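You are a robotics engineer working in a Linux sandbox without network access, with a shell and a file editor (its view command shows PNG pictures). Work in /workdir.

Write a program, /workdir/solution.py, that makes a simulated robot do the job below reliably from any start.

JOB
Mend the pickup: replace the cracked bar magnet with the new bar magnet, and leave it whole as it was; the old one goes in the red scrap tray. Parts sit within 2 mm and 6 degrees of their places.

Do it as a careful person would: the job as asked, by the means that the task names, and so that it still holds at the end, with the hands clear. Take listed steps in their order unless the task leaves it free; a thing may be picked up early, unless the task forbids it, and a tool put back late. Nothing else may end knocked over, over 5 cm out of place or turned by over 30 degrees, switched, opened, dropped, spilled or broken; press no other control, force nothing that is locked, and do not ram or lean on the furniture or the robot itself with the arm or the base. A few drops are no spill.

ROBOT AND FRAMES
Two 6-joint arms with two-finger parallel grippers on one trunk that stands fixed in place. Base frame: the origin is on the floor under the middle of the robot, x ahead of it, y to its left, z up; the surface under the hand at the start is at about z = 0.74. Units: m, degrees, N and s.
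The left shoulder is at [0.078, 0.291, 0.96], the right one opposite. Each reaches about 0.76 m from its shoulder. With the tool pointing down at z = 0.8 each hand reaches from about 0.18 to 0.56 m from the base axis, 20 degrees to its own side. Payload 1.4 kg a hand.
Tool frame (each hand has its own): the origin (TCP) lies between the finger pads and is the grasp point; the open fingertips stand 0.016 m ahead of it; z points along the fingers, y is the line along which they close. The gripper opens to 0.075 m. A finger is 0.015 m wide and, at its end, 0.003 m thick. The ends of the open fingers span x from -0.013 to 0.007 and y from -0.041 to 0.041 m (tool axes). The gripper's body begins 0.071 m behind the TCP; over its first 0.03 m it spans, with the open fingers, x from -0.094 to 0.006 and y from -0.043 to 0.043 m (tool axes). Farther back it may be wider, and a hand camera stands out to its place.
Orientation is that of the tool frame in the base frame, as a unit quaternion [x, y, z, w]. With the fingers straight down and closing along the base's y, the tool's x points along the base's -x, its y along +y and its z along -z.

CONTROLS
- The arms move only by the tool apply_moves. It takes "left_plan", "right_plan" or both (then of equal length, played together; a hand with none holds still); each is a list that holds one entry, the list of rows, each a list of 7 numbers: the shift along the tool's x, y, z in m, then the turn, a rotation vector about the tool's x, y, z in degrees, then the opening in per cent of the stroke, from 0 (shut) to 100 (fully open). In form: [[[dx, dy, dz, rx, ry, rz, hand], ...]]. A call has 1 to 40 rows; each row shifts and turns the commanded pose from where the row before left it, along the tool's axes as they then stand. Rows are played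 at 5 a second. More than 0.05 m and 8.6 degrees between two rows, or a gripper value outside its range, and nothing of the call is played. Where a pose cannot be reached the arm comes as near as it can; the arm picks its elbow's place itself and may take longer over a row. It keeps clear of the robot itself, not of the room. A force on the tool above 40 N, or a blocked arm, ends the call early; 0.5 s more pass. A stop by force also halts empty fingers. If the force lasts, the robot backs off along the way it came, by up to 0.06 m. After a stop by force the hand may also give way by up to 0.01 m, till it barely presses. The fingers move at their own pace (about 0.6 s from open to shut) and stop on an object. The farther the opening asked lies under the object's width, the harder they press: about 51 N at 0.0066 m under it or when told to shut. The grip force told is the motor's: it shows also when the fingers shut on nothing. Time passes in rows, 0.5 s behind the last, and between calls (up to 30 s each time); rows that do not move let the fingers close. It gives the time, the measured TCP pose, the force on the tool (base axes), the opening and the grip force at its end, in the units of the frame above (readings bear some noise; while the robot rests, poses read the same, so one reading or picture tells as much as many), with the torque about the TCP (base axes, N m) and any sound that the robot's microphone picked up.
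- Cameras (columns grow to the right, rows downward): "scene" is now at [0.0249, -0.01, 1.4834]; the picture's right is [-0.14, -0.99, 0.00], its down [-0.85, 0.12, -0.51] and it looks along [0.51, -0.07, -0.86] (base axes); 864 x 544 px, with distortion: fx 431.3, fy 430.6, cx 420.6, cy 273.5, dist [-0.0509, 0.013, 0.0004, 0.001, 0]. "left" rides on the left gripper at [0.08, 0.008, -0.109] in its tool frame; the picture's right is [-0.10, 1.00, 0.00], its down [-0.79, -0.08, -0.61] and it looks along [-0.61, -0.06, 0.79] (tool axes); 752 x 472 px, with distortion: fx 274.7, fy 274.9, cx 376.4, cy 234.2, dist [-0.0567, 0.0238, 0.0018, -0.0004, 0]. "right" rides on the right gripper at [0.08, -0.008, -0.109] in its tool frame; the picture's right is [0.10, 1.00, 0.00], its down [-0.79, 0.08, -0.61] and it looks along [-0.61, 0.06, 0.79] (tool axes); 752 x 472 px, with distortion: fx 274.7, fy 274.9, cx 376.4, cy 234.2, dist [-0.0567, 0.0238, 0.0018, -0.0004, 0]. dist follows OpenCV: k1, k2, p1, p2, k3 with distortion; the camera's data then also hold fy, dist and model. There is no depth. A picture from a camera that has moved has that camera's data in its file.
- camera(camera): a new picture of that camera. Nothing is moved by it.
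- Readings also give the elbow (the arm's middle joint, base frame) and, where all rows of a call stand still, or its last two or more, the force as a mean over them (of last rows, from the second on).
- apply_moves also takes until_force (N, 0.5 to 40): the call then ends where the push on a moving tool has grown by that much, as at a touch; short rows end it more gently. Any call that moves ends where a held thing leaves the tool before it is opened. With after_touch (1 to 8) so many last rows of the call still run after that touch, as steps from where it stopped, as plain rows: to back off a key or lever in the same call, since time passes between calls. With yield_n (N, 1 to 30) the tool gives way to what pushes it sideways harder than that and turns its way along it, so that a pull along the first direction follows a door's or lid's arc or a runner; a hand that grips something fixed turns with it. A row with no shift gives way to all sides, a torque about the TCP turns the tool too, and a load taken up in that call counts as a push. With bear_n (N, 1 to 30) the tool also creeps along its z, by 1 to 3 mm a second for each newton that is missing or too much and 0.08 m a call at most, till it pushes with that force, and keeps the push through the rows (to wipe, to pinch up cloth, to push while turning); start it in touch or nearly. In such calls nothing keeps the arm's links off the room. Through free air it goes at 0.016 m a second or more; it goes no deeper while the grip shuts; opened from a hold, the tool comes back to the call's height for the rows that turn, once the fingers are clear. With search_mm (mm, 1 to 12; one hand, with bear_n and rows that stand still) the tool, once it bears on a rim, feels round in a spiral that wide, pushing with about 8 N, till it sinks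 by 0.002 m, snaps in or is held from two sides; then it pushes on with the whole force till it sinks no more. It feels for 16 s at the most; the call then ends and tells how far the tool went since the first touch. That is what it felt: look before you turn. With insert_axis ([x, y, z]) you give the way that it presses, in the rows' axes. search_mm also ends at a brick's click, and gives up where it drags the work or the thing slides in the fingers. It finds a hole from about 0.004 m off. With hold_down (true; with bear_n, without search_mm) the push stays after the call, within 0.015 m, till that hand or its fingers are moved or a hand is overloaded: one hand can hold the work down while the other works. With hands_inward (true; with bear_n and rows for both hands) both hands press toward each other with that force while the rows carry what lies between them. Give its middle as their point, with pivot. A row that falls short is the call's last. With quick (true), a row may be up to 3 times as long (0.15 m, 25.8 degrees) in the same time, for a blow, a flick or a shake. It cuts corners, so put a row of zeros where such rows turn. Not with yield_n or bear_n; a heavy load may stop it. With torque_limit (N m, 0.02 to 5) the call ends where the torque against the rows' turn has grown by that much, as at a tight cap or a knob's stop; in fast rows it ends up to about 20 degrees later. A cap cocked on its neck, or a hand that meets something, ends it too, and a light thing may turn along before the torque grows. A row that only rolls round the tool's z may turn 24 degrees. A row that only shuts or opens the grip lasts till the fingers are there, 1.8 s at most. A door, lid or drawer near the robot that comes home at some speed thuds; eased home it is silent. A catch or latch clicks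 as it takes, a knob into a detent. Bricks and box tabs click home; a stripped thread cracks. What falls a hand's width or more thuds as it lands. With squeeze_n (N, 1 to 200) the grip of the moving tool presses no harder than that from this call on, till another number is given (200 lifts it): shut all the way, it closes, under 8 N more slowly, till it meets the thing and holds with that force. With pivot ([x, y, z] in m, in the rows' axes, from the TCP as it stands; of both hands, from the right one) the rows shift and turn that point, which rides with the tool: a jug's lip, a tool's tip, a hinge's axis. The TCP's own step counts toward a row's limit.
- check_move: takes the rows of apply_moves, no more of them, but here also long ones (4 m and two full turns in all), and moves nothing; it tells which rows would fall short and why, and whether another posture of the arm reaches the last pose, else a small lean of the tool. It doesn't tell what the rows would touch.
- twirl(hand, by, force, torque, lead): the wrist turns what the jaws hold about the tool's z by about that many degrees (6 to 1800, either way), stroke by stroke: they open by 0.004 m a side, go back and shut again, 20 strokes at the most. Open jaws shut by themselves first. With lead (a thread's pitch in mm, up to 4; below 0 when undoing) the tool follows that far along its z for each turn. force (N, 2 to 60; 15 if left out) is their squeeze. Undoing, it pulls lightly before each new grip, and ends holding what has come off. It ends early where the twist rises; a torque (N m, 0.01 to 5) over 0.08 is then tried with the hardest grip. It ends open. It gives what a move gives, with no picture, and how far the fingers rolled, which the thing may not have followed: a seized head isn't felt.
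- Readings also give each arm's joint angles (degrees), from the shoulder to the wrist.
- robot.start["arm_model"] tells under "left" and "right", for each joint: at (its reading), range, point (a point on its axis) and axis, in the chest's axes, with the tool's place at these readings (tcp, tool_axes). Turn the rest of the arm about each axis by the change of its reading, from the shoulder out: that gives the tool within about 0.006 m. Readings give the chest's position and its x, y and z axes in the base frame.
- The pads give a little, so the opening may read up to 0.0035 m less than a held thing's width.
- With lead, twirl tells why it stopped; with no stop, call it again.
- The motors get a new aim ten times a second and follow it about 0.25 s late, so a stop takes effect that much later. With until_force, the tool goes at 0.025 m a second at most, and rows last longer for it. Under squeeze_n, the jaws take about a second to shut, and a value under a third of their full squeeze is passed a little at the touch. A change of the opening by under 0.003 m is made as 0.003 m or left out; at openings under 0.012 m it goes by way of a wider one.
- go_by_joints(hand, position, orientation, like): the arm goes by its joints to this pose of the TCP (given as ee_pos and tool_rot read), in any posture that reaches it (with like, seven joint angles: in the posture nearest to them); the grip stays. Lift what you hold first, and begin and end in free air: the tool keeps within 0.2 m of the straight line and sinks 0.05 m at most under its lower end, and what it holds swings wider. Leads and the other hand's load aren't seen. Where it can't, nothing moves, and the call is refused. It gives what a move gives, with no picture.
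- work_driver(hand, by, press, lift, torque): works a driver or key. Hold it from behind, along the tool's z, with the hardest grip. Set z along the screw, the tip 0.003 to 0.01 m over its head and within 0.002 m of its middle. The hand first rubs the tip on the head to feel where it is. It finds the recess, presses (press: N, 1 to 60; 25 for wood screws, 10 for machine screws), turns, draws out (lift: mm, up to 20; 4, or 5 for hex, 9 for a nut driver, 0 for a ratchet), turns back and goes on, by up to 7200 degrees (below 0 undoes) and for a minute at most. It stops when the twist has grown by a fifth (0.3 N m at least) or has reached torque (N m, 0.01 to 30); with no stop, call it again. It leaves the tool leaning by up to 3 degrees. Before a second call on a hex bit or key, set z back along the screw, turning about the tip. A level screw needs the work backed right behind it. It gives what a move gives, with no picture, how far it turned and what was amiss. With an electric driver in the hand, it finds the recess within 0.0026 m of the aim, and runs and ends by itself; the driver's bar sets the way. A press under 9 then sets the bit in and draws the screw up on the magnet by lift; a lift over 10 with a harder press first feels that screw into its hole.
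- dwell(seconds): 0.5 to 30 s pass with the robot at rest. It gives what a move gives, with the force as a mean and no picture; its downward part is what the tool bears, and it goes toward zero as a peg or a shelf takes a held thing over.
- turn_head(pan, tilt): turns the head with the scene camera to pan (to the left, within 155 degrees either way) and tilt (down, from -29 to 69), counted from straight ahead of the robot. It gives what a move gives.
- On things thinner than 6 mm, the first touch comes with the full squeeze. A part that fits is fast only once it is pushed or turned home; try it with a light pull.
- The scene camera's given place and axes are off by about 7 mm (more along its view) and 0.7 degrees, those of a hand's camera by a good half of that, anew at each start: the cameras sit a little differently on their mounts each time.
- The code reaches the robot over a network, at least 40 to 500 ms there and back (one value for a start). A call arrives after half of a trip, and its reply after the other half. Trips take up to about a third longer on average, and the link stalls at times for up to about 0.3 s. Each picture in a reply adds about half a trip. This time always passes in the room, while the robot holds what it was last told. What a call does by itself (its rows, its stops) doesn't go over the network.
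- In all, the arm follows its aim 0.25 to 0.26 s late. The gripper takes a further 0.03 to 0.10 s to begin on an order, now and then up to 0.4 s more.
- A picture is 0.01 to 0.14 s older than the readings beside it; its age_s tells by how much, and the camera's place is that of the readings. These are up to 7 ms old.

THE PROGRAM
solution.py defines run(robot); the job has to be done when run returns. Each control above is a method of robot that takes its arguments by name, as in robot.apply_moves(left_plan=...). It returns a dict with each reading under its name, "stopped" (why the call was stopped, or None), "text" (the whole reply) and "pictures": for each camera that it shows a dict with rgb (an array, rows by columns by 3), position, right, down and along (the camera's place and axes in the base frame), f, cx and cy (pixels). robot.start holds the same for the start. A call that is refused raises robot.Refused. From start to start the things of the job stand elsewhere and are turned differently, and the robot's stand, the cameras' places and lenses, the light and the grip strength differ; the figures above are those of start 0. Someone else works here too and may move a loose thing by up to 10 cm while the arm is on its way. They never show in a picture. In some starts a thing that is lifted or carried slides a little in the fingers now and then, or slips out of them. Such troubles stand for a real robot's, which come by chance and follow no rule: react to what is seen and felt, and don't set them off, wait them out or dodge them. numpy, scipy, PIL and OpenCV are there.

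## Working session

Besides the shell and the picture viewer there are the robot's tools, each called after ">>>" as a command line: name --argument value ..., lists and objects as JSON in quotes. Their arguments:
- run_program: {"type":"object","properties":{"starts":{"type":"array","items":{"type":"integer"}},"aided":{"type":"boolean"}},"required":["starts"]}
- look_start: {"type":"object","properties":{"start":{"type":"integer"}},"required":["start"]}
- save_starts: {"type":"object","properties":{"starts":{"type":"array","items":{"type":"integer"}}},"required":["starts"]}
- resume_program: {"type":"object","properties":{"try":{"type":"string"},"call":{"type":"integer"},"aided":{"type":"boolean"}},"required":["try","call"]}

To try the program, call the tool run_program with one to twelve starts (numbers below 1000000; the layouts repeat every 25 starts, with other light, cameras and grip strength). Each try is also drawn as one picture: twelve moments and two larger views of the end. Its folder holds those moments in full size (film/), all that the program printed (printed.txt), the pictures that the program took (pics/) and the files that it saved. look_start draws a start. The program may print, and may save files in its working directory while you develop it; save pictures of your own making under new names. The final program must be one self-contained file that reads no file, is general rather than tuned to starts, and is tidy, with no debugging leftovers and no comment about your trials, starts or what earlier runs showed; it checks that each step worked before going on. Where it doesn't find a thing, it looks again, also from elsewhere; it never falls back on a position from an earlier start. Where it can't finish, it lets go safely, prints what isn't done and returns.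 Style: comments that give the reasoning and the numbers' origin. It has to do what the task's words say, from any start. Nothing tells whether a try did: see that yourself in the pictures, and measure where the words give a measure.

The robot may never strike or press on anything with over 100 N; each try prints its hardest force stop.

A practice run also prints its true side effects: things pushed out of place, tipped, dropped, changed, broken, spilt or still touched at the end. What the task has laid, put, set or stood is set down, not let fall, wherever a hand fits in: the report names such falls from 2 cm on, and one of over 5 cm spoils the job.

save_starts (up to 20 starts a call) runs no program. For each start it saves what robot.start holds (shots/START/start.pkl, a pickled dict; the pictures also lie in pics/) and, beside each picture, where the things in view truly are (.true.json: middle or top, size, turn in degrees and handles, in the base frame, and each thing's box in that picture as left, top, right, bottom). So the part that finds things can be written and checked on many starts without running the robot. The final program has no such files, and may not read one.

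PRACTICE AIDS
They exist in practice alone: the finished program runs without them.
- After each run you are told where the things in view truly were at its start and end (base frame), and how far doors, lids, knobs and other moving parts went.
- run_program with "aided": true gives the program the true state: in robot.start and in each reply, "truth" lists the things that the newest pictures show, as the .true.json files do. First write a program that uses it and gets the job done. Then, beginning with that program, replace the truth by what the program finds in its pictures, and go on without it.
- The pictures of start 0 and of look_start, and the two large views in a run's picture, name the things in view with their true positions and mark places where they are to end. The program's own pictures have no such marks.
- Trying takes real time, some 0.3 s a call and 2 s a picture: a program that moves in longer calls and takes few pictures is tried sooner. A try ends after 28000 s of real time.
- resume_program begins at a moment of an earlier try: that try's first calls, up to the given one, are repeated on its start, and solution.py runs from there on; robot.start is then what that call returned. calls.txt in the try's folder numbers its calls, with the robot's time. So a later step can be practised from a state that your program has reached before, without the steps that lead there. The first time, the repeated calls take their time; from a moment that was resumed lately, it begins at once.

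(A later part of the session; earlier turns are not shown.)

```bash
cd /workdir && wc -l src/*.py && cat src/g_job.py
```

```text
  160 src/a_geom.py
   68 src/b_shapes.py
  174 src/c_pic.py
  254 src/d_arm.py
  146 src/e_survey.py
  244 src/f_bench.py
  606 src/g_job.py
 1652 total
# ---------------------------------------------------------------- the job

SQUEEZE = 20  # N: holds the cover against its snap, and is gentle on the winding and the cracked magnet
FAR = spread(10, 10, 8, 2.5, 2.5, 3)  # how far a thing may be from where a hand expects it after a long move
NEAR = spread(2.5, 2.5, 2.5, 1, 1, 1)  # and after a short one


class Job:
    """The steps of the repair, and the choice of the next one."""

    def __init__(self, robot):
        self.robot = robot
        self.arms = [Arm(robot, "left"), Arm(robot, "right")]
        self.bench = Bench(self.arms)
        self.held = None  # the name of the part in a hand, its grasp, and its pose in the tool frame
        self.sighted = set()  # which arm has seen which thing from close by
        self.unsure = {}  # the parts that may lie in any way, each with the pose at which it was last known
        self.in_vain = {name: [] for name in PARTS}  # which way up and where each part was when a hand missed it
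        self.fitted = set()  # the parts that a hand has put home; one that fell into its seat is not trusted

    def doubt(self, name):
        """The part is to be looked for before the work goes on."""
        self.unsure.setdefault(name, self.bench.place[name])
        if name in self.bench.seated:
            self.bench.seated.remove(name)

    # ------------------------------------------------------------ getting about

    @staticmethod
    def aside(arm):
        """Where an arm is out of the head's view of the table, and out of the other arm's way."""
        return tool_pose((0.235, 0.35 if arm.hand == "left" else -0.35, 1.0), 0, 10 * DEG)

    def withdraw(self, but=None):
        for arm in self.arms:
            if arm is not but and norm((self.aside(arm) - arm.pose)[:3, 3]) > 0.05:
                self.travel(arm, self.aside(arm))

    def travel(self, arm, goal):
        """Bring the hand, with what it holds, past all known things to the goal."""
        outline, names = whole_hand(round(arm.opening, 3)).points[::4], []
        if self.held:
            name, grasp, hold = self.held
            outline, names = np.r_[outline, apply(hold, grasp.shape.points[::2])], [name]
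        for way in self.bench.route(arm, goal, outline, *names):
            arm.follow(way)

    def landmark(self, pose, within):
        """The pickup or the tray, if it stands so near to this pose."""
        distance, name = min((norm((self.bench.place[name] - pose)[:2, 3]), name) for name in ("pickup", "tray"))
        return name if distance < within else None

    def approach(self, arm, goal):
        """Travel; on a first visit to the pickup or the tray, stop short and learn how the hand stands there."""
        self.withdraw(but=arm)
        mark = self.landmark(goal, 0.05)
        if mark and (arm.hand, mark) not in self.sighted:
            self.travel(arm, frame(0.2 * (self.aside(arm) - goal)[:3, 3]) @ goal)
            self.sight(arm, self.see_held(arm) if self.held else arm.look(), mark, 1.5 * FAR)
        self.travel(arm, goal)

    @staticmethod
    def back_off(arm, distance):
        """Draw the hand up along its pads, so that they pass by what lies between them."""
        way = np.array([0, 0, 1.0]) - arm.pose[2, 1] * arm.pose[:3, 1]
        arm.move(frame(distance * way / norm(way)) @ arm.pose)

    # ------------------------------------------------------------ looking from the head

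    def head_views(self):
        """Surveys of the table: straight on, and then from other angles for as long as they are asked for."""
        for pan, tilt in [(3, 56), (15, 50), (-12, 62)]:
            self.robot.turn_head(pan=pan, tilt=tilt)
            picture = Picture(self.robot.camera(camera="scene")["pictures"]["scene"])
            for arm in self.arms:
                picture.in_front += [(whole_hand(0.075), arm.pose, 0.02),
                                     (MOTOR, arm.pose @ arm.motor(arm.angles), 0.02)]
            yield Survey(picture, whole_table=True)

    def find_all(self, view):
        """The poses of the things that the head sees on the table."""
        bench, found = self.bench, {}
        if "pickup" in bench.place:  # its board is screwed to the table
            view.claim(bench.shape("pickup"), bench.place["pickup"])
        else:
            found["pickup"] = view.find(bench.shape("pickup"), view.dull)
        found["leaflet"] = view.find(LEAFLET, view.other)
        found["tray"] = view.find(TRAY_OUTLINE, view.red, 0.3)  # nothing else is red
        # Parts that are believed to be in the pickup are sought too, but it takes a good match to overrule that.
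        for name in "cover", "bobbin":
            least = 0.3 if name in self.unsure else 0.72 if name in bench.seated else 0.55
            found[name] = view.find(PARTS[name][UPRIGHT], view.colour(name), least)
        found["rest"] = view.find(REST, view.dull & (view.light > 1.1))
        # The magnets differ by their rust; near the border between the two tints, the likelier one is meant.
        poses = [pose for _ in range(2) if (pose := view.find(MAGNET, view.colour(NEW), 0.75)) is not None]
        magnets = sorted(((np.median(view.along(view.tint, pose, MAGNET)), pose) for pose in poses),
                         key=lambda magnet: magnet[0])
        rusty = 0.42 + 0.08 * ((NEW not in bench.seated) - (CRACKED in bench.loose()))
        names = [NEW, CRACKED] if len(magnets) == 2 else [CRACKED if tint > rusty else NEW for tint, _ in magnets]
        found.update(zip(names, (pose for _, pose in magnets)))
        return {name: pose for name, pose in found.items() if pose is not None}

    def survey(self):
        """Bring the places of all things up to date; a part that cannot be seen is left to a hand's camera."""
        bench = self.bench
        missing = {"pickup", "leaflet", "tray", "rest", NEW} - set(bench.place) | {"tray", *bench.loose()}
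        for view in self.head_views():
            for name, pose in self.find_all(view).items():
                old = bench.place.setdefault(name, pose)
                if name in PARTS and (bench.way[name] != UPRIGHT or old[2, 3] != TABLE):
                    self.doubt(name)
                bench.place[name] = pose if name == "leaflet" else aligned(pose, old)
                missing.discard(name)
            bare = cv2.morphologyEx(view.from_above(view.bare), cv2.MORPH_CLOSE, np.ones((4, 4))) > 0.5
            bench.room = cv2.distanceTransform(np.pad(bare, 1).astype(np.uint8), cv2.DIST_L2, 5)[1:-1, 1:-1] * view.CELL
            if missing <= set(self.unsure):
                break
        if never_seen := {"pickup", "tray", NEW} & missing - set(bench.place):
            raise Trouble("the head's camera does not find the " + ", ".join(never_seen))
        for name in missing & set(PARTS):
            self.doubt(name)
        for name in bench.seated:
            bench.place[name] = bench.seat(name)
        if "sill" not in bench.place:
            bench.place["sill"] = view.picture.locate(SILL, bench.place["pickup"], spread(6, 6, 2, 0.3, 0.3, 1), 15)[0]

    # ------------------------------------------------------------ looking from a hand

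    def sight(self, arm, picture, name, doubt):
        """Find a thing in a hand's picture, and learn from it how the hand truly stands."""
        shape, expected = self.bench.shape(name), self.bench.place[name]
        wider, colour = 2 * doubt, None
        if name in PARTS:  # by its edges alone, another part or an end of the board might pass for it
            view = Survey(picture)
            colour = (view.cream if name == "cover" else view.grey | view.colour(name)) | ~view.unclaimed
            wider = np.minimum(wider, FAR)
        elif name == "pickup" and self.unsure:  # there is no telling what lies in it
            shape = BARE_BOARD
        tilts = (1, 1, 1, 0.05, 0.05, 1) if shape.size[1] < 8 * MM else 1  # so narrow a thing does not tell them
        afresh = doubt[0] > 5 * MM
        pose, match = picture.locate(shape, expected, doubt * tilts, 100 if afresh else 10, colour)
        if match < 0.62:  # right fits mostly reach this; wrong ones stay under it
            again = picture.locate(shape, expected, wider * tilts, 200, colour)
            if again[1] > match + 0.03:
                pose, match = again
        if name in PARTS:  # in the hand's shadow its edges are faint, but it still stands out by its colour
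            inside, around = view.overlap(shape, pose, view.solid & colour)
            match = max(match, inside - 2 * around - 0.25)
        # A faint fit will do if it bears out the one before; where a thing is gone, the match is under 0.2.
        least = 0.48 if afresh or norm((pose - expected)[:3, 3]) > 5 * MM else 0.35
        off_level = abs((expected @ inv(pose) @ arm.pose - arm.reading)[2, 3]) > 0.025  # no hand is read so far off
        if match < least or off_level:
            raise Trouble(f"the {arm.hand} hand does not see the {name} where it was")
        # The pickup is fixed, and the tray is taken to be unless it is farther off than a hand can be.
        if name != "pickup" and (name != "tray" or norm((pose - expected)[:2, 3]) > 0.03):
            place = levelled(pose) @ inv(levelled(expected)) @ expected
            self.bench.place[name] = np.vstack([place[:2], expected[2:]])
        arm.learn_pose(self.bench.place[name] @ inv(pose) @ arm.pose)
        picture.move(arm.pose @ arm.mount)
        self.sighted.add((arm.hand, name))

    def see_held(self, arm, close=False):
        """A picture from the hand that holds a part, from which the part's place in the fingers is kept up.

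        Close over the pickup, which mirrors and hides the part, only a plain slide is believed."""
        name, grasp, hold = self.held
        picture, pose = arm.look(), arm.pose @ hold
        if abs(arm.opening - grasp.width) > 4.5 * MM:
            raise Trouble(f"the {name} is not in the fingers as it should be")
        match = picture.fit(grasp.looks, pose, pose, 0.02 * NEAR, (1.5,))[1]
        # One picture hardly tells a part's distance, so it is first taken to have sunk and swung by its weight.
        searches = [(np.minimum(2 * grasp.slide, spread(0.25, 0.25, 3, 3, 3, 0.4)), 15, 0.08),
                    (3 * grasp.slide, 45, 0.15)]
        for doubt, guesses, margin in searches:
            slid, better = picture.locate(grasp.looks, arm.pose @ hold, doubt, guesses)
            if (slid - arm.pose @ hold)[2, 3] > 0.5 * MM:  # nothing slides upward, so it has slid lengthwise
                slid, better = picture.locate(grasp.looks, arm.pose @ hold, grasp.slide * (3, 3, 0.1, 3, 3, 3), guesses)
            if better > max(match + margin, 0.62 if close else 0.45):
                pose, match = slid, better
            if close or match > 0.68:
                break
        self.held = name, grasp, inv(arm.pose) @ pose
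        picture.in_front.append((grasp.shape, pose, 1.5 * MM))
        return picture

    def seen_in_seat(self, view, name):
        """How well a hand's view shows this part in its seat: over 0.45 if it is there, under 0.4 if not.

        Its colour counts for little, since the baseplate mirrors and the parts may glare."""
        shape = PARTS[name][UPRIGHT]
        pose, match = view.picture.locate(shape.close, self.bench.seat(name), spread(0.7, 0.7, 0.7, 0.5, 0.5, 1), 10)
        return match - 0.2 * (0.75 - view.overlap(shape, pose, view.colour(name))[0])

    def make_out(self, picture, name):
        """Guesses from a hand's picture at a fallen part: their merit, which way up it lies, and its pose."""
        bench, view = self.bench, Survey(picture)
        mask = view.colour(name).copy()
        alike = {"rest"} if name == "cover" else set(bench.loose()) - {"cover", name}  # things of its colour
        for other in alike & set(bench.place):
            mask &= ~view.silhouette(bench.shape(other).corners, bench.place[other], 2)
        # It can be in its seat only if that was free, and if it was last known close by.
        free = (len(bench.seated) <= WHOLE.index(NEW if name == CRACKED else name)
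                and norm((self.unsure[name] - bench.seat(name))[:2, 3]) < 0.08)
        shown = picture.shows(bench.seat(name), PARTS[name][UPRIGHT].points).mean()
        guesses = [(free * shown * self.seen_in_seat(view, name), UPRIGHT, bench.seat(name))]
        for way, pose, level, fit in view.fallen(name, mask, bench.place[name][:2, 3], bench.settler(name)):
            # Each half of it must rest on something, and to lie askew it must lean on something.
            points = PARTS[name][way].points
            halves = [apply(pose, points[points[:, axis] * side > 0]) for axis in (0, 1) for side in ENDS]
            rest = [min(half[:, 2].min() - TABLE, bench.gap(half, name)) for half in halves]
            if not level and bench.gap(apply(pose, points), name) > 5 * MM:
                continue
            back = inv(bench.place["pickup"])
            hidden = bench.shape("pickup").hides((back @ picture.pose)[:3, 3], apply(back @ pose, points), -2 * MM)
            if name == "bobbin" and way != ON_SIDE:  # only its bright pole screws tell top from bottom
                way = UPRIGHT if np.ptp(view.along(view.light, pose, BOBBIN)) > 0.35 else UPSIDE_DOWN
            odds = level - (way == ON_SIDE and name != "cover")  # a thin part seldom stays on its edge
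            guesses.append((fit * (1 - hidden.mean()) + 0.1 * odds - np.mean(np.square(rest)) / 0.012 ** 2, way, pose))
        return [guess for guess in guesses if guess[0] > 0.3]

    def inspect(self, name):
        """Look from close by, and from more sides if need be, how a part has come to lie."""
        bench, guesses = self.bench, []
        bench.way[name], places = UPRIGHT, (bench.place[name], self.unsure[name])
        for quarters in 1, 0:  # seen across its width, it shows best which way up it is
            for rough in places:
                above = turned(levelled(rough, TABLE + 0.09), quarters)
                views = list(bench.options(name, [above]))
                if not views or any(merit > 0.6 for merit, _, _ in guesses):
                    continue
                arm, bench.place[name] = views[0].arm, rough
                self.approach(arm, above @ views[0].pose)
                arm.set_opening(0.075)
                picture = arm.look()
                if mark := self.landmark(above, 0.13):
                    with suppress(Trouble):  # the part may hide it
                        self.sight(arm, picture, mark, FAR)
                for merit, way, pose in self.make_out(picture, name):  # a guess that has misled counts for less
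                    tries = sum(way == how and norm((pose - where)[:3, 3]) < 0.015 for how, where in self.in_vain[name])
                    guesses.append((merit - 0.1 * min(tries, 3), way, pose))
< truncated lines 250-318 >
... - grasp.width) > 4 * MM:
            # A magnet's outline is much the same when it lies on its side; its width tells.
            bench.way[name] = UPRIGHT if bench.way[name] == ON_SIDE else ON_SIDE
            grasp = Grasp(arm, bench.shape(name), grasp.quarters, grasp.lean, grasp.offset)
        if abs(arm.opening - grasp.width) > 4 * MM:
            arm.set_opening(grasp.opening)
            self.doubt(name)
            raise Trouble(f"the fingers missed the {name}")
        if name in bench.seated:
            self.sight(arm, arm.look(), "pickup", NEAR)
        # The pads have centred the part; along them it lies as it was last seen.
        offset = twist(grasp.pose @ inv(arm.pose) @ bench.place[name]) * grasp.free
        doubt = grasp.slide * (2, 2, 1, 1, 1, 1)
        if grounded:  # the fingertips tell its height; only the bobbin's pole screws tell it as well in a picture
            offset[2], doubt[2] = 0, (0.9 if grasp.shape is BOBBIN else 0.1) * MM
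        pose = arm.pose @ inv(grasp.pose) @ frame(offset[:3], offset[3:])
        if name in bench.seated:
            bench.seated.remove(name)
        else:
            picture = arm.look()
            fits = [picture.locate(grasp.looks, pose, doubt, 40)]
            if fits[0][1] < 0.35:  # it may have leant on something
                fits.append(picture.locate(grasp.looks, pose, grasp.slide * (3, 3, 3, 5, 5, 3), 100))
            pose = max(fits, key=lambda fit: fit[1])[0]
        self.held = name, grasp, inv(arm.pose) @ pose
        self.fitted.discard(name)
        # Straight up until the part is over the pins, 44 mm high; from the table, just off it.
        arm.move(raised(arm.pose, max(0.02, (TABLE + 0.06 - pose[2, 3]) * bench.over("pickup", pose))))
        self.see_held(arm)

    def drag(self, name, press, shift):
        """Pull a part out of a tight corner, with the shut fingers pressed on its top."""
        arm, bench = press.arm, self.bench
        self.reach_for(name, press)
        bench.place[name] = shift @ bench.place[name]
        self.doubt(name)
        arm.lag = arm.aim - arm.angles  # so that it goes on pressing
        arm.move(shift @ arm.pose, contact=True)
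        self.back_off(arm, 0.04)

    # ------------------------------------------------------------ putting down

    def let_go(self):
        """Take the pressure off, open the fingers, and draw them up past the part."""
        name, grasp, hold = self.held
        arm = grasp.arm
        arm.relax()
        self.bench.place[name] = levelled(arm.pose @ hold)
        arm.set_opening(grasp.opening)
        self.held = None
        self.back_off(arm, grasp.shape.size[2] + 0.02)

    def check_spot(self, view, goal):
        """Someone may have left a thing at the goal since the head saw it free; then it is taken off the map."""
        name, grasp, _ = self.held
        half_x, half_y, _ = grasp.shape.size / MM
        taken = cv2.erode((view.solid & view.unclaimed).astype(np.uint8), np.ones((7, 7)))  # no specks or scratches
        if taken[view.silhouette(ring(half_x + 12, half_y + 16, 3, 15), levelled(goal))].sum() > 20:
            beyond = norm(Survey.CELLS - goal[:2, 3], axis=1).reshape(Survey.SIZE) - 0.07
            self.bench.room = np.minimum(self.bench.room, beyond)
            raise Trouble(f"something lies where the {name} was to be set down")

    def lay_down(self, goal):
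        """Set the held part down on the table or in the tray; from a tilted goal it comes to lie the other way up."""
        name, grasp, _ = self.held
        arm, bench = grasp.arm, self.bench
        scrap, level = bench.over("tray", goal), goal[2, 2] > 0.99
        if scrap:
            within = inv(bench.place["tray"]) @ goal
            self.approach(arm, raised(goal, 0.045) @ inv(self.held[2]))
            self.sight(arm, self.see_held(arm), "tray", FAR)
            goal = bench.place["tray"] @ within
            arm.move(raised(goal, 0.02) @ inv(self.held[2]))
        else:
            self.travel(arm, raised(goal, 0.035) @ inv(self.held[2]))
            picture = self.see_held(arm)
            if level:  # otherwise the gripper hides the spot
                self.check_spot(Survey(picture), goal)
        tool = goal @ inv(self.held[2])
        arm.poise(tool, raised(tool, 0.01))
        if not arm.sink(tool, 8 * MM, 0.025):
            raise Trouble(f"nothing bears the {name}")
        if goal[2, 2] < 0:
            self.lean_over(arm, goal)
        self.let_go()
        if not level:
            return self.doubt(name)
        bench.place[name][2, 3] = goal[2, 3]
        self.sight(arm, arm.look(), name, FAR)
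        if scrap and bench.over("tray", bench.place[name]):
            del bench.place[name]

    def lean_over(self, arm, goal):
        """Lay a part that stands on its end down toward the hand; it swivels between the loosened pads."""
        _, grasp, hold = self.held
        start, corners = arm.pose, apply(arm.pose @ hold, grasp.shape.corners)
        foot, pads = corners[corners[:, 2].argmin()], apply(start, np.array([0, 0, 8 * MM]))
        axis = np.cross((0, 0, 1), goal[:3, 2])
        axis /= norm(axis)
        way = [arm.angles]
        for share in np.linspace(0.1, 1, 10):
            # The hand rises by half the angle meanwhile, which keeps the gripper's body off the table.
            swing, rise = (frame(turn=axis * share * angle) for angle in (STEEP - 4 * DEG, -STEEP / 2))
            pose = frame(foot + apply(swing, pads - foot)) @ rise @ frame(-pads) @ start
            way.append(arm.reach(pose, way[-1]))
            if way[-1] is None:
                raise Trouble(f"the {arm.hand} arm does not reach far enough to turn the part over")
        arm.set_opening(0, squeeze_n=3)
        arm.follow(way[1:], contact=True)

    def lower_into(self, seat):
        """Lower the held part into its seat, at another aim each time it lands on a rim; returns whether it is in."""
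        name, grasp, _ = self.held
        arm = grasp.arm
        # How high over its seat a part first meets what guides it: the spacers, the pins, the bobbin.
        entry = {MAGNET: 4.5 * MM, BOBBIN: 8 * MM, COVER: 18.6 * MM}[grasp.shape]
        # How likely the part fits at each spot round where it seems to; the hold is known least lengthwise.
        spots = np.mgrid[-4:4.1:0.2, -4:4.1:0.2].transpose(1, 2, 0) * MM
        chance = (1 + ((spots / (0.9 * MM, 0.5 * MM)) ** 2).sum(2) / 3) ** -2.5

        def look(doubt=NEAR):
            self.sight(arm, self.see_held(arm, doubt is NEAR), "pickup", doubt)
            return seat @ frame((*aimed, 0)) @ inv(self.held[2])

        self.approach(arm, raised(seat, entry + 0.035) @ inv(self.held[2]))
        for _ in range(5):
            aimed = spots.reshape(-1, 2)[cv2.GaussianBlur(chance, (0, 0), 3).argmax()]
            arm.sink(self.steer(arm, look, look(FAR), entry, 0.6 * MM), entry, 0.015)
            picture = arm.look()
            picture.in_front.append((grasp.shape, arm.pose @ self.held[2], 1.5 * MM))
            self.sight(arm, picture, "pickup", NEAR)
            landed = (inv(seat) @ arm.pose @ self.held[2])[:3, 3]
            if landed[2] < (2 if grasp.shape is MAGNET else 4) * MM and (name != "cover" or self.press_home(arm)):
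                return True
            hold = self.held[2]
            arm.move(raised(arm.pose, entry + 0.028 - landed[2]))
            self.see_held(arm)
            if landed[2] > entry + 5 * MM:  # that was no rim: something lies in the way
                break
            # It fits neither at the aim nor where it then slid to; the seats have 0.8 mm of play.
            apart, certainty = np.minimum(*(norm(spots - tried, axis=2) for tried in (aimed, landed[:2]))), 0.85
            swivel = twist(inv(hold) @ self.held[2])[4]
            if grasp.shape is MAGNET and abs(swivel) > 1.5 * DEG:  # the end that has risen lay on a spacer
                apart, certainty = np.maximum(0, (spots[..., 0] - aimed[0]) * np.sign(swivel)), 0.97
            chance *= 1 - certainty * np.exp(-(apart / (0.8 * MM)) ** 4)
        return False

    def insert(self, seat):
        """Put the held part into the pickup, let go of it, and look whether it sits right."""
        name, grasp, _ = self.held
        arm, bench = grasp.arm, self.bench
        if not self.lower_into(seat):
            if bench.seated:  # the fault may lie with the part under it
                self.doubt(bench.seated[-1])
            raise Trouble(f"the {name} does not go into its seat")
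        self.let_go()
        bench.seated.append(name)
        bench.place[name] = seat
        picture = arm.look()
        self.sight(arm, picture, "pickup", 2 * NEAR)
        view = Survey(picture)
        seen = self.seen_in_seat(view, name)
        if name != "bobbin" or seen > 0.56:  # a bobbin that has caught on its pins still matches by up to a half
            self.fitted.add(name)
        if seen < 0.42 or name not in self.fitted:
            self.doubt(name)
        elif name == "cover" and not view.poles_show(seat):
            self.doubt("bobbin")

    @staticmethod
    def press_home(arm):
        """Push the cover down ever harder; returns whether it was heard to snap on."""
        for force in 14, 18, 22, 26, 30:  # push fits take up to 30 N
            arm.bear(force, squeeze_n=2 * SQUEEZE)
            if snapped := "snap" in arm.reply["text"]:
                break
        arm.bear(1, squeeze_n=SQUEEZE)  # in the harder grip the cover's walls would pinch the bobbin
        return snapped

    # ------------------------------------------------------------ the order of work

    def next_move(self):
        """The part to move next and where to, or None when all is done."""
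        bench, seated = self.bench, self.bench.seated
        in_the_way = [name for name in bench.loose() if bench.askew(name) or name == CRACKED]
        if in_the_way or seated != WHOLE[:len(seated)]:
            name = (in_the_way or seated)[-1]
            return name, "tray" if name == CRACKED else "table"
        if seated and seated[-1] not in self.fitted:
            return seated[-1], "pickup"
        if seated == WHOLE:
            return None
        name = WHOLE[len(seated)]
        return name, "pickup" if bench.way[name] == UPRIGHT else "upright"

    def transfer(self, name, target):
        """Move a part to its target, or a step nearer to it."""
        bench = self.bench
        grasp, goal = bench.plan(name, target) or (None, None)
        try:
            if grasp is None:
                return self.drag(name, *bench.plan_drag(name))
            self.pick(name, grasp)
        except Trouble:
            bench.failures[grasp] += 1
            if not self.held:
                self.in_vain[name].append((bench.way[name], bench.place[name]))
                if len(self.in_vain[name]) > 1:  # it has not merely been moved
                    self.doubt(name)
            raise
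        if self.held[1] is not grasp:  # it lay another way up than it seemed to
            return self.take_stock()
        try:
            (self.insert if bench.in_seat(name, goal) else self.lay_down)(goal)
        except Trouble:
            bench.failures[grasp] += 1
            raise

    def begin(self):
        """Take the arms aside, survey the table, and learn from the first pictures how the hands stand."""
        pictures = [Picture(self.robot.start["pictures"][arm.hand], arm.pose @ arm.mount) for arm in self.arms]
        starts = [arm.reading for arm in self.arms]
        for arm in self.arms:
            arm.follow([arm.reach(self.aside(arm))])
        self.survey()
        shape, place = self.bench.shape("pickup"), self.bench.place["pickup"]
        for arm, picture, start in zip(self.arms, pictures, starts):
            picture.in_front = [(fingers(arm.opening), start, 2 * MM)]
            pose, match = picture.locate(shape, place, spread(20, 20, 20, 3.5, 3.5, 3.5), 120)
            if match > 0.6:
                arm.learn_pose(place @ inv(pose) @ start, start)

    def take_stock(self):
        """Empty the hands, take them aside and look over the table anew."""
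        if self.held:
            name, grasp, hold = self.held
            grasp.arm.play([grasp.arm.aim] * 4)  # time for empty fingers to shut
            self.bench.place[name] = levelled(grasp.arm.pose @ hold)
            if abs(grasp.arm.opening - grasp.width) > 4.5 * MM:
                self.held = None
                self.doubt(name)
            elif plan := self.bench.plan(name, "table", grasp):
                self.lay_down(plan[1])
            else:
                self.release()
        for arm in self.arms:
            if arm.pose[2, 3] < TABLE + 0.08:
                arm.set_opening(arm.opening + 4 * MM)
                self.back_off(arm, TABLE + 0.1 - arm.pose[2, 3])
        self.withdraw()
        self.survey()

    def release(self):
        """Lower the held part where it is until something bears it, and let it go."""
        name, grasp, _ = self.held
        grasp.arm.sink(grasp.arm.pose, 2 * MM, grasp.arm.pose[2, 3] - TABLE)
        self.let_go()
        self.doubt(name)

    def work(self):
        """Go on until a last look finds nothing left to do, or until there has been too much trouble."""
        first, troubles, checked = self.begin, [], False
        for _ in range(50):  # a job without mishaps takes about ten rounds
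            try:
                if first:
                    first()
                    first = None
                elif self.unsure:
                    self.inspect(next(iter(self.unsure)))
                elif move := self.next_move():
                    checked = False
                    self.transfer(*move)
                elif not checked:
                    first, checked = self.take_stock, True
                else:
                    return print("Done: the new magnet is in the pickup, and the cracked one is in the scrap tray.")
            except (*MISHAPS, self.robot.Refused) as trouble:
                troubles.append(str(trouble))
                first = self.take_stock
                if len(troubles) > 12:
                    break
        self.give_up(troubles)

    def give_up(self, troubles):
        """Set down what is held, clear the hands, and say what is left undone."""
        bench = self.bench
        with suppress(*MISHAPS, self.robot.Refused):
            if self.held:
                self.release()
            self.withdraw()
        undone = {"the cracked magnet is not in the scrap tray": CRACKED in [*bench.place, *bench.seated],
                  "the new magnet is not in the pickup": NEW not in bench.seated,
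                  "the pickup is not put together again": "cover" not in self.fitted or bench.seated != WHOLE}
        print("Not finished:", "; ".join([text for text in undone if undone[text]] + troubles[-1:]))


def run(robot):
    Job(robot).work()
```

```bash
cd /workdir && cat src/f_bench.py
```

```text
# ---------------------------------------------------------------- what is where, and how to get at it

STEEP = 70 * DEG  # a part that is being turned over is stood on its end at this angle
TIPPED = 50 * DEG  # one on its side is tipped so far; the cover, the tallest, falls over from 38 degrees on


class Grasp:
    """One way to hold a part, or to press on its top: with which arm, and the tool's pose in the part's frame."""

    def __init__(self, arm, shape, quarters, lean, offset, on_top=False):
        self.arm, self.shape, self.quarters, self.lean, self.offset = arm, shape, quarters, lean, offset
        self.on_top, self.by_ends = on_top, quarters % 2 == 1
        # The fingertips go 13 mm down the part's sides, which for the magnet and the bobbin is all the way.
        self.tips = shape.size[2] if on_top else max(0.7 * MM, shape.size[2] - 13 * MM)
        # A fingertip's lowest corner lies 16 mm ahead of the TCP and 6.4 mm toward the camera.
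        height = self.tips + 16 * MM * np.cos(lean) + 6.4 * MM * np.sin(lean)
        self.pose = turned(frame((offset, 0, 0)), quarters) @ tool_pose((-10 * MM * np.sin(lean), 0, height), 0, lean)
        self.looks = HELD_COVER if shape is COVER else shape.close
        self.width = 2 * shape.size[0 if self.by_ends else 1]
        # Round the magnet the fingers open only so far that their tips stay over the 30 mm baseplate.
        self.opening = 0 if on_top else self.width + (9 if shape is MAGNET else 14) * MM
        # Flat pads leave a part free only to slide along them and to turn about their common axis.
        self.free = np.array((0, 1, 1, 1, 0, 0) if self.by_ends else (1, 0, 1, 0, 1, 0))
        self.slide = np.where(self.free, spread(*[1.5] * 6), spread(0.25, 0.25, 0.25, 0.4, 0.4, 0.4))
        hand = whole_hand(self.opening).points[::4]
        self.outline = apply(self.pose, hand)
        self.floor = TABLE + np.where(hand[:, 2] > -0.02, -5, 8) * MM  # only the fingertips may meet the table


@cache
def grasps(arm, shape, on_top=False):
    """An arm's grasps: in the middle, toward either end, and by the ends if the fingers open that far."""
    aside = 0.55 * shape.size[0]
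    ways = [(0, 0)] + [(0, aside), (0, -aside)] * (not on_top) + [(1, 0)] * int(on_top or shape.size[0] < 0.03)
    return [Grasp(arm, shape, quarters + half, lean * DEG, offset, on_top)
            for quarters, offset in ways for half in (0, 2) for lean in range(10, 46, 5)]


class Bench:
    """The places of all things, and plans to move a part among them."""

    def __init__(self, arms):
        self.arms = arms
        self.place = {"body": np.eye(4)}
        self.way = dict.fromkeys(PARTS, UPRIGHT)
        self.seated = [CRACKED, "bobbin", "cover"]  # the parts in the pickup, from the bottom up
        self.failures = Counter()  # how often each grasp has been tried in vain
        self.room = None  # a map of how far the bare table reaches round each spot

    def shape(self, name):
        return pickup(*self.seated) if name == "pickup" else THINGS.get(name) or PARTS[name][self.way[name]]

    def seat(self, name):
        return raised(self.place["pickup"], SEATS[name])

    def loose(self):
        return [name for name in PARTS if name in self.place and name not in self.seated]

    def askew(self, name):
        """Whether a loose part lies on anything but the table."""
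        return name not in self.seated and not np.allclose(self.place[name][2], (0, 0, 1, TABLE))

    def over(self, name, pose):
        return bool((np.abs((inv(self.place[name]) @ pose)[:2, 3]) < self.shape(name).size[:2]).all())

    def gap(self, points, *names):
        """The least distance of these points from all things but the named; seated parts count with the pickup."""
        return min(self.shape(name).distance(apply(inv(pose), points)) for name, pose in self.place.items()
                   if name not in names and name not in self.seated)

    def settler(self, name):
        """A function that lets a shape down onto the other things where it is, tilting so as to lie lowest."""
        heights = np.zeros(np.multiply(Survey.SIZE, 2), np.float32)  # over the table, in cells of 1 mm
        for other in {"pickup", "tray", "rest", *self.loose()} & set(self.place) - {name}:
            solids = [apply(self.place[other], np.r_[low, high]) for low, high, edges in self.shape(other).pieces
                      if "hollow" not in edges and (low != high).any()]
            for corners in sorted(solids, key=lambda corners: corners[:, 2].max()):
                cells = ((corners[:, :2] - Survey.ORIGIN) / MM).round().astype(np.int32)
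                cv2.fillConvexPoly(heights, cv2.convexHull(cells[:, ::-1].copy()), corners[:, 2].max() - TABLE)
        angles = np.arange(-42, 43, 3) * DEG  # beyond that, it lies another way up
        tilts = Rotation.from_rotvec([(roll, pitch, 0) for roll in angles for pitch in angles]).as_matrix()

        def settled(shape, pose):
            middle = shape.size * (0, 0, 0.5)
            spot = flat(*apply(pose, middle)[:2], heading(pose))
            points = (shape.points - middle) @ (spot[:3, :3] @ tilts).transpose(0, 2, 1)
            cells = ((points[..., :2] + spot[:2, 3] - Survey.ORIGIN) / MM).round().astype(int)
            lifts = (heights[tuple(np.clip(cells, 0, np.subtract(heights.shape, 1)).T)].T - points[..., 2]).max(1)
            spot[:3, :3] = spot[:3, :3] @ tilts[lifts.argmin()]
            return raised(spot, lifts.min()) @ frame(-middle)

        return settled

    def in_seat(self, name, pose):
        return norm((pose - self.seat(name))[:3, 3]) < MM

    def effort(self, name, grasp, pose):
        """How awkward it is to take or leave the part at this pose; infinite if it cannot be done."""
        tool, outline, nested = pose @ grasp.pose, apply(pose, grasp.outline), self.in_seat(name, pose)
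        if (outline[:, 2] < grasp.floor).any() or (nested and (grasp.by_ends or grasp.offset)):
            return np.inf
        angles = grasp.arm.reach(tool)
        if angles is None:
            return np.inf
        spare = np.abs(grasp.arm.limits - angles[:, None]).min()
        motor = apply(tool @ grasp.arm.motor(angles), MOTOR.points[::4])
        gap = min(self.gap(outline[grasp.outline[:, 2] > 4 * MM], name, "pickup" if nested else name),
                  # The wrist also has to get there from above, and its place is known half as well.
                  self.gap(np.r_[motor, motor + (0, 0, 0.05)], name) / 2)
        # The hand's seen pose may yet differ by some degrees and millimetres from the planned one.
        if spare < 8 or gap < 3 * MM:
            return np.inf
        # A nearly straight elbow or wrist moves the hand unevenly.
        lean, straight = grasp.lean / DEG, max(0, 55 - angles[2], 100 - 2 * angles[2]) + max(0, 5 - angles[3])
        return (max(lean / 10, lean / 3 - 7) + (straight + max(0, 20 - spare)) / 4
                + max(0, 0.02 - gap) / (3 * MM) + 3 * bool(grasp.by_ends or grasp.offset) + self.failures[grasp])

    def options(self, name, poses, among=None, on_top=False):
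        """For each grasp that serves at one of these poses: the least effort, and that pose; easiest first."""
        if among is None:
            among = [grasp for arm in self.arms for grasp in grasps(arm, self.shape(name), on_top)]
        found = {}
        for grasp in among:
            effort, pose = min(((self.effort(name, grasp, pose), pose) for pose in poses),
                               key=lambda option: option[0], default=(np.inf, None))
            if effort < np.inf:
                found[grasp] = effort, pose
        return dict(sorted(found.items(), key=lambda item: item[1][0]))

    def rim(self, name):
        """Points round a part, 3 mm up."""
        half_x, half_y, _ = self.shape(name).size / MM
        rim = ring(half_x, half_y, 3, half_y)
        return np.vstack([rim + share * (np.roll(rim, 1, 0) - rim) for share in (0, 0.25, 0.5, 0.75)])

    def room_at(self, points):
        return self.room[tuple(((points[:, :2] - Survey.ORIGIN) / Survey.CELL).astype(int).T)].min()

    def free_spots(self, name, near, yaw, apart=10):
        """Poses on the table that leave room for the fingers round the part, the nearest first.

        They lie so many cells of the map apart."""
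        rim = self.rim(name)
        cells = np.argwhere(self.room[::apart, ::apart] > 0.045) * apart * Survey.CELL + Survey.ORIGIN
        for x, y in cells[norm(cells - near, axis=1).argsort()]:
            points = apply(flat(x, y, yaw), rim)
            if self.room_at(points) > 0.03 and self.gap(points, name) > (0.028 if name in (NEW, CRACKED) else 0.035):
                yield flat(x, y, yaw)

    def middle_spots(self, name, count):
        """Free spots where both arms reach well, at all headings."""
        return [spot for yaw in np.arange(8) * np.pi / 4
                for spot in islice(self.free_spots(name, np.array([0.38, 0.0]), yaw, 15), count)]

    def goals(self, name, target, takes):
        """The poses at which a part may be left in the "pickup", in the "tray" or on the "table"."""
        half_x, half_y, height = self.shape(name).size
        if target == "pickup":  # only the magnet is the same either way round
            return [turned(self.seat(name), quarters) for quarters in ((0, 2) if name == NEW else (0,))]
        if target == "tray":
            return [turned(raised(self.place["tray"], 4 * MM), eighths / 2) for eighths in range(8)]
        if target == "upright":  # tilted about an edge, so that the part comes down on its underside at the spot
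            if self.way[name] == ON_SIDE:
                tilt = frame((0, -height / 2, 0), (-TIPPED, 0, 0)) @ frame((0, -half_y, 0))
            else:
                tilt = frame((half_x, 0, 0), (0, STEEP - np.pi, 0)) @ frame((half_x, 0, -height))
            return [turned(spot @ tilt, quarters) for spot in self.middle_spots(name, 5)
                    for quarters in ((0,) if self.way[name] == ON_SIDE else (0, 2))]
        # Toward the arm's own side, so that the middle stays free for passing things between the hands.
        pose, easiest = self.place[name], list(takes)[:12]
        near = pose[:2, 3] + (-0.08, 0.12 if all(grasp.arm.hand == "left" for grasp in easiest[:1]) else -0.12)
        spots = (spot for spot in self.free_spots(name, near, heading(pose))
                 if any(self.effort(name, grasp, spot) < 5 + 3 * bool(grasp.offset) for grasp in easiest))
        return list(islice(spots, 6))

    def plan(self, name, target, held=None):
        """The grasp and the goal for bringing a part to its target, or None.

        Where no grasp serves well at both ends, the goal is a spot on the table from which one does."""
        takes = {held: (0, None)} if held else self.options(name, [self.place[name]])
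        if not takes:
            return None
        leaves = self.options(name, self.goals(name, target, takes), takes if target == "table" else None)
        plans = [(takes[grasp][0] + leaves[grasp][0], grasp, leaves[grasp][1]) for grasp in takes if grasp in leaves]
        if not any(effort < 9 for effort, _, _ in plans):
            takes, leaves = ({grasp: options[grasp][0] for grasp in list(options)[:8]} for options in (takes, leaves))
            for spot in self.middle_spots(name, 12):
                there = self.options(name, [spot], [*takes, *leaves])
                onward = 0 if target == "table" else min(
                    (leaves[grasp] + there[grasp][0] for grasp in leaves if grasp in there), default=np.inf)
                plans += [(takes[grasp] + there[grasp][0] + onward, grasp, spot)
                          for grasp in takes if grasp in there and onward < np.inf]
        return min(plans, key=lambda plan: plan[0])[1:] if plans else None

    def plan_drag(self, name):
        """How to press on a part that no grasp gets at, and the shift that drags it clear of the other things."""
        pose, rim = self.place[name], self.rim(name)
        presses, plans = list(self.options(name, [pose], on_top=True).items())[:6], []
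        for eighths in np.arange(16) / 2:
            way = turned(self.place["pickup"], eighths / 2)[:3, 0]
            shifts = [frame(way * length) for length in np.arange(0, 0.1, 0.005)]
            gaps = [self.gap(apply(shift @ levelled(pose), rim), name) for shift in shifts]
            for k, shift in enumerate(shifts):
                if gaps[k] < min(gaps[0], 2 * MM) - MM:
                    break
                if k > 4 and k % 2 and self.room_at((shift @ pose)[None, :3, 3]) > 0.01:
                    plans += [(effort + self.effort(name, press, shift @ pose) + k / 4 - min(gaps[k], 0.03) / (2 * MM),
                               press, shift) for press, (effort, _) in presses]
        effort, *plan = min(plans, key=lambda plan: plan[0], default=[np.inf])
        if effort == np.inf:
            raise Trouble(f"neither hand can get at the {name}")
        return plan

    def route(self, arm, goal, outline, *names):
        """The ways up, across and down to the goal, as low as the things in between allow.

        If it can, the way across also passes over any loose thing, in case one has been moved. It may bow
        toward the robot, to keep the wrist off the sill."""
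        best, widest, last = None, 2 * MM, arm.reach_toward(goal)
        if last is None:
            raise Trouble(f"the {arm.hand} arm does not reach {goal[:3, 3].round(3)}")
        for height in *np.arange(0.035, 0.2, 0.01), 0.02:
            start, end = (raised(pose, max(0, TABLE + height - apply(pose, outline)[:, 2].min()))
                          for pose in (arm.pose, goal))
            up, rise = arm.line(arm.pose, start, arm.angles) or [arm.angles], arm.line(goal, end, last)
            if rise is None:
                continue
            down = [*rise[-2::-1], last]
            straight = np.linspace(up[-1], rise[-1], 4 + int(np.abs(rise[-1] - up[-1]).max() / 2))
            bow = np.sin(np.linspace(0, np.pi, len(straight)))[:, None] * (0, -5, 8, -3, 0, 0)
            for across in (straight, straight + bow):
                swept = np.vstack([apply(arm.corrected(arm.forward(angles)[0]),
                                         np.r_[outline, apply(arm.motor(angles), MOTOR.points[::4])])
                                   for angles in across])
                gap = min(swept[:, 2].min() - TABLE, self.gap(swept[swept[:, 2] < TABLE + 0.3], *names))
                if gap > widest:
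                    best, widest = [way for way in (up, across, down) if len(way) > 1], gap + 0.5 * MM
                if gap > 0.015:  # on its way the arm strays by up to about a centimetre
                    return best
        if best is None:
            raise Trouble(f"there is no clear way for the {arm.hand} hand")
        return best
```

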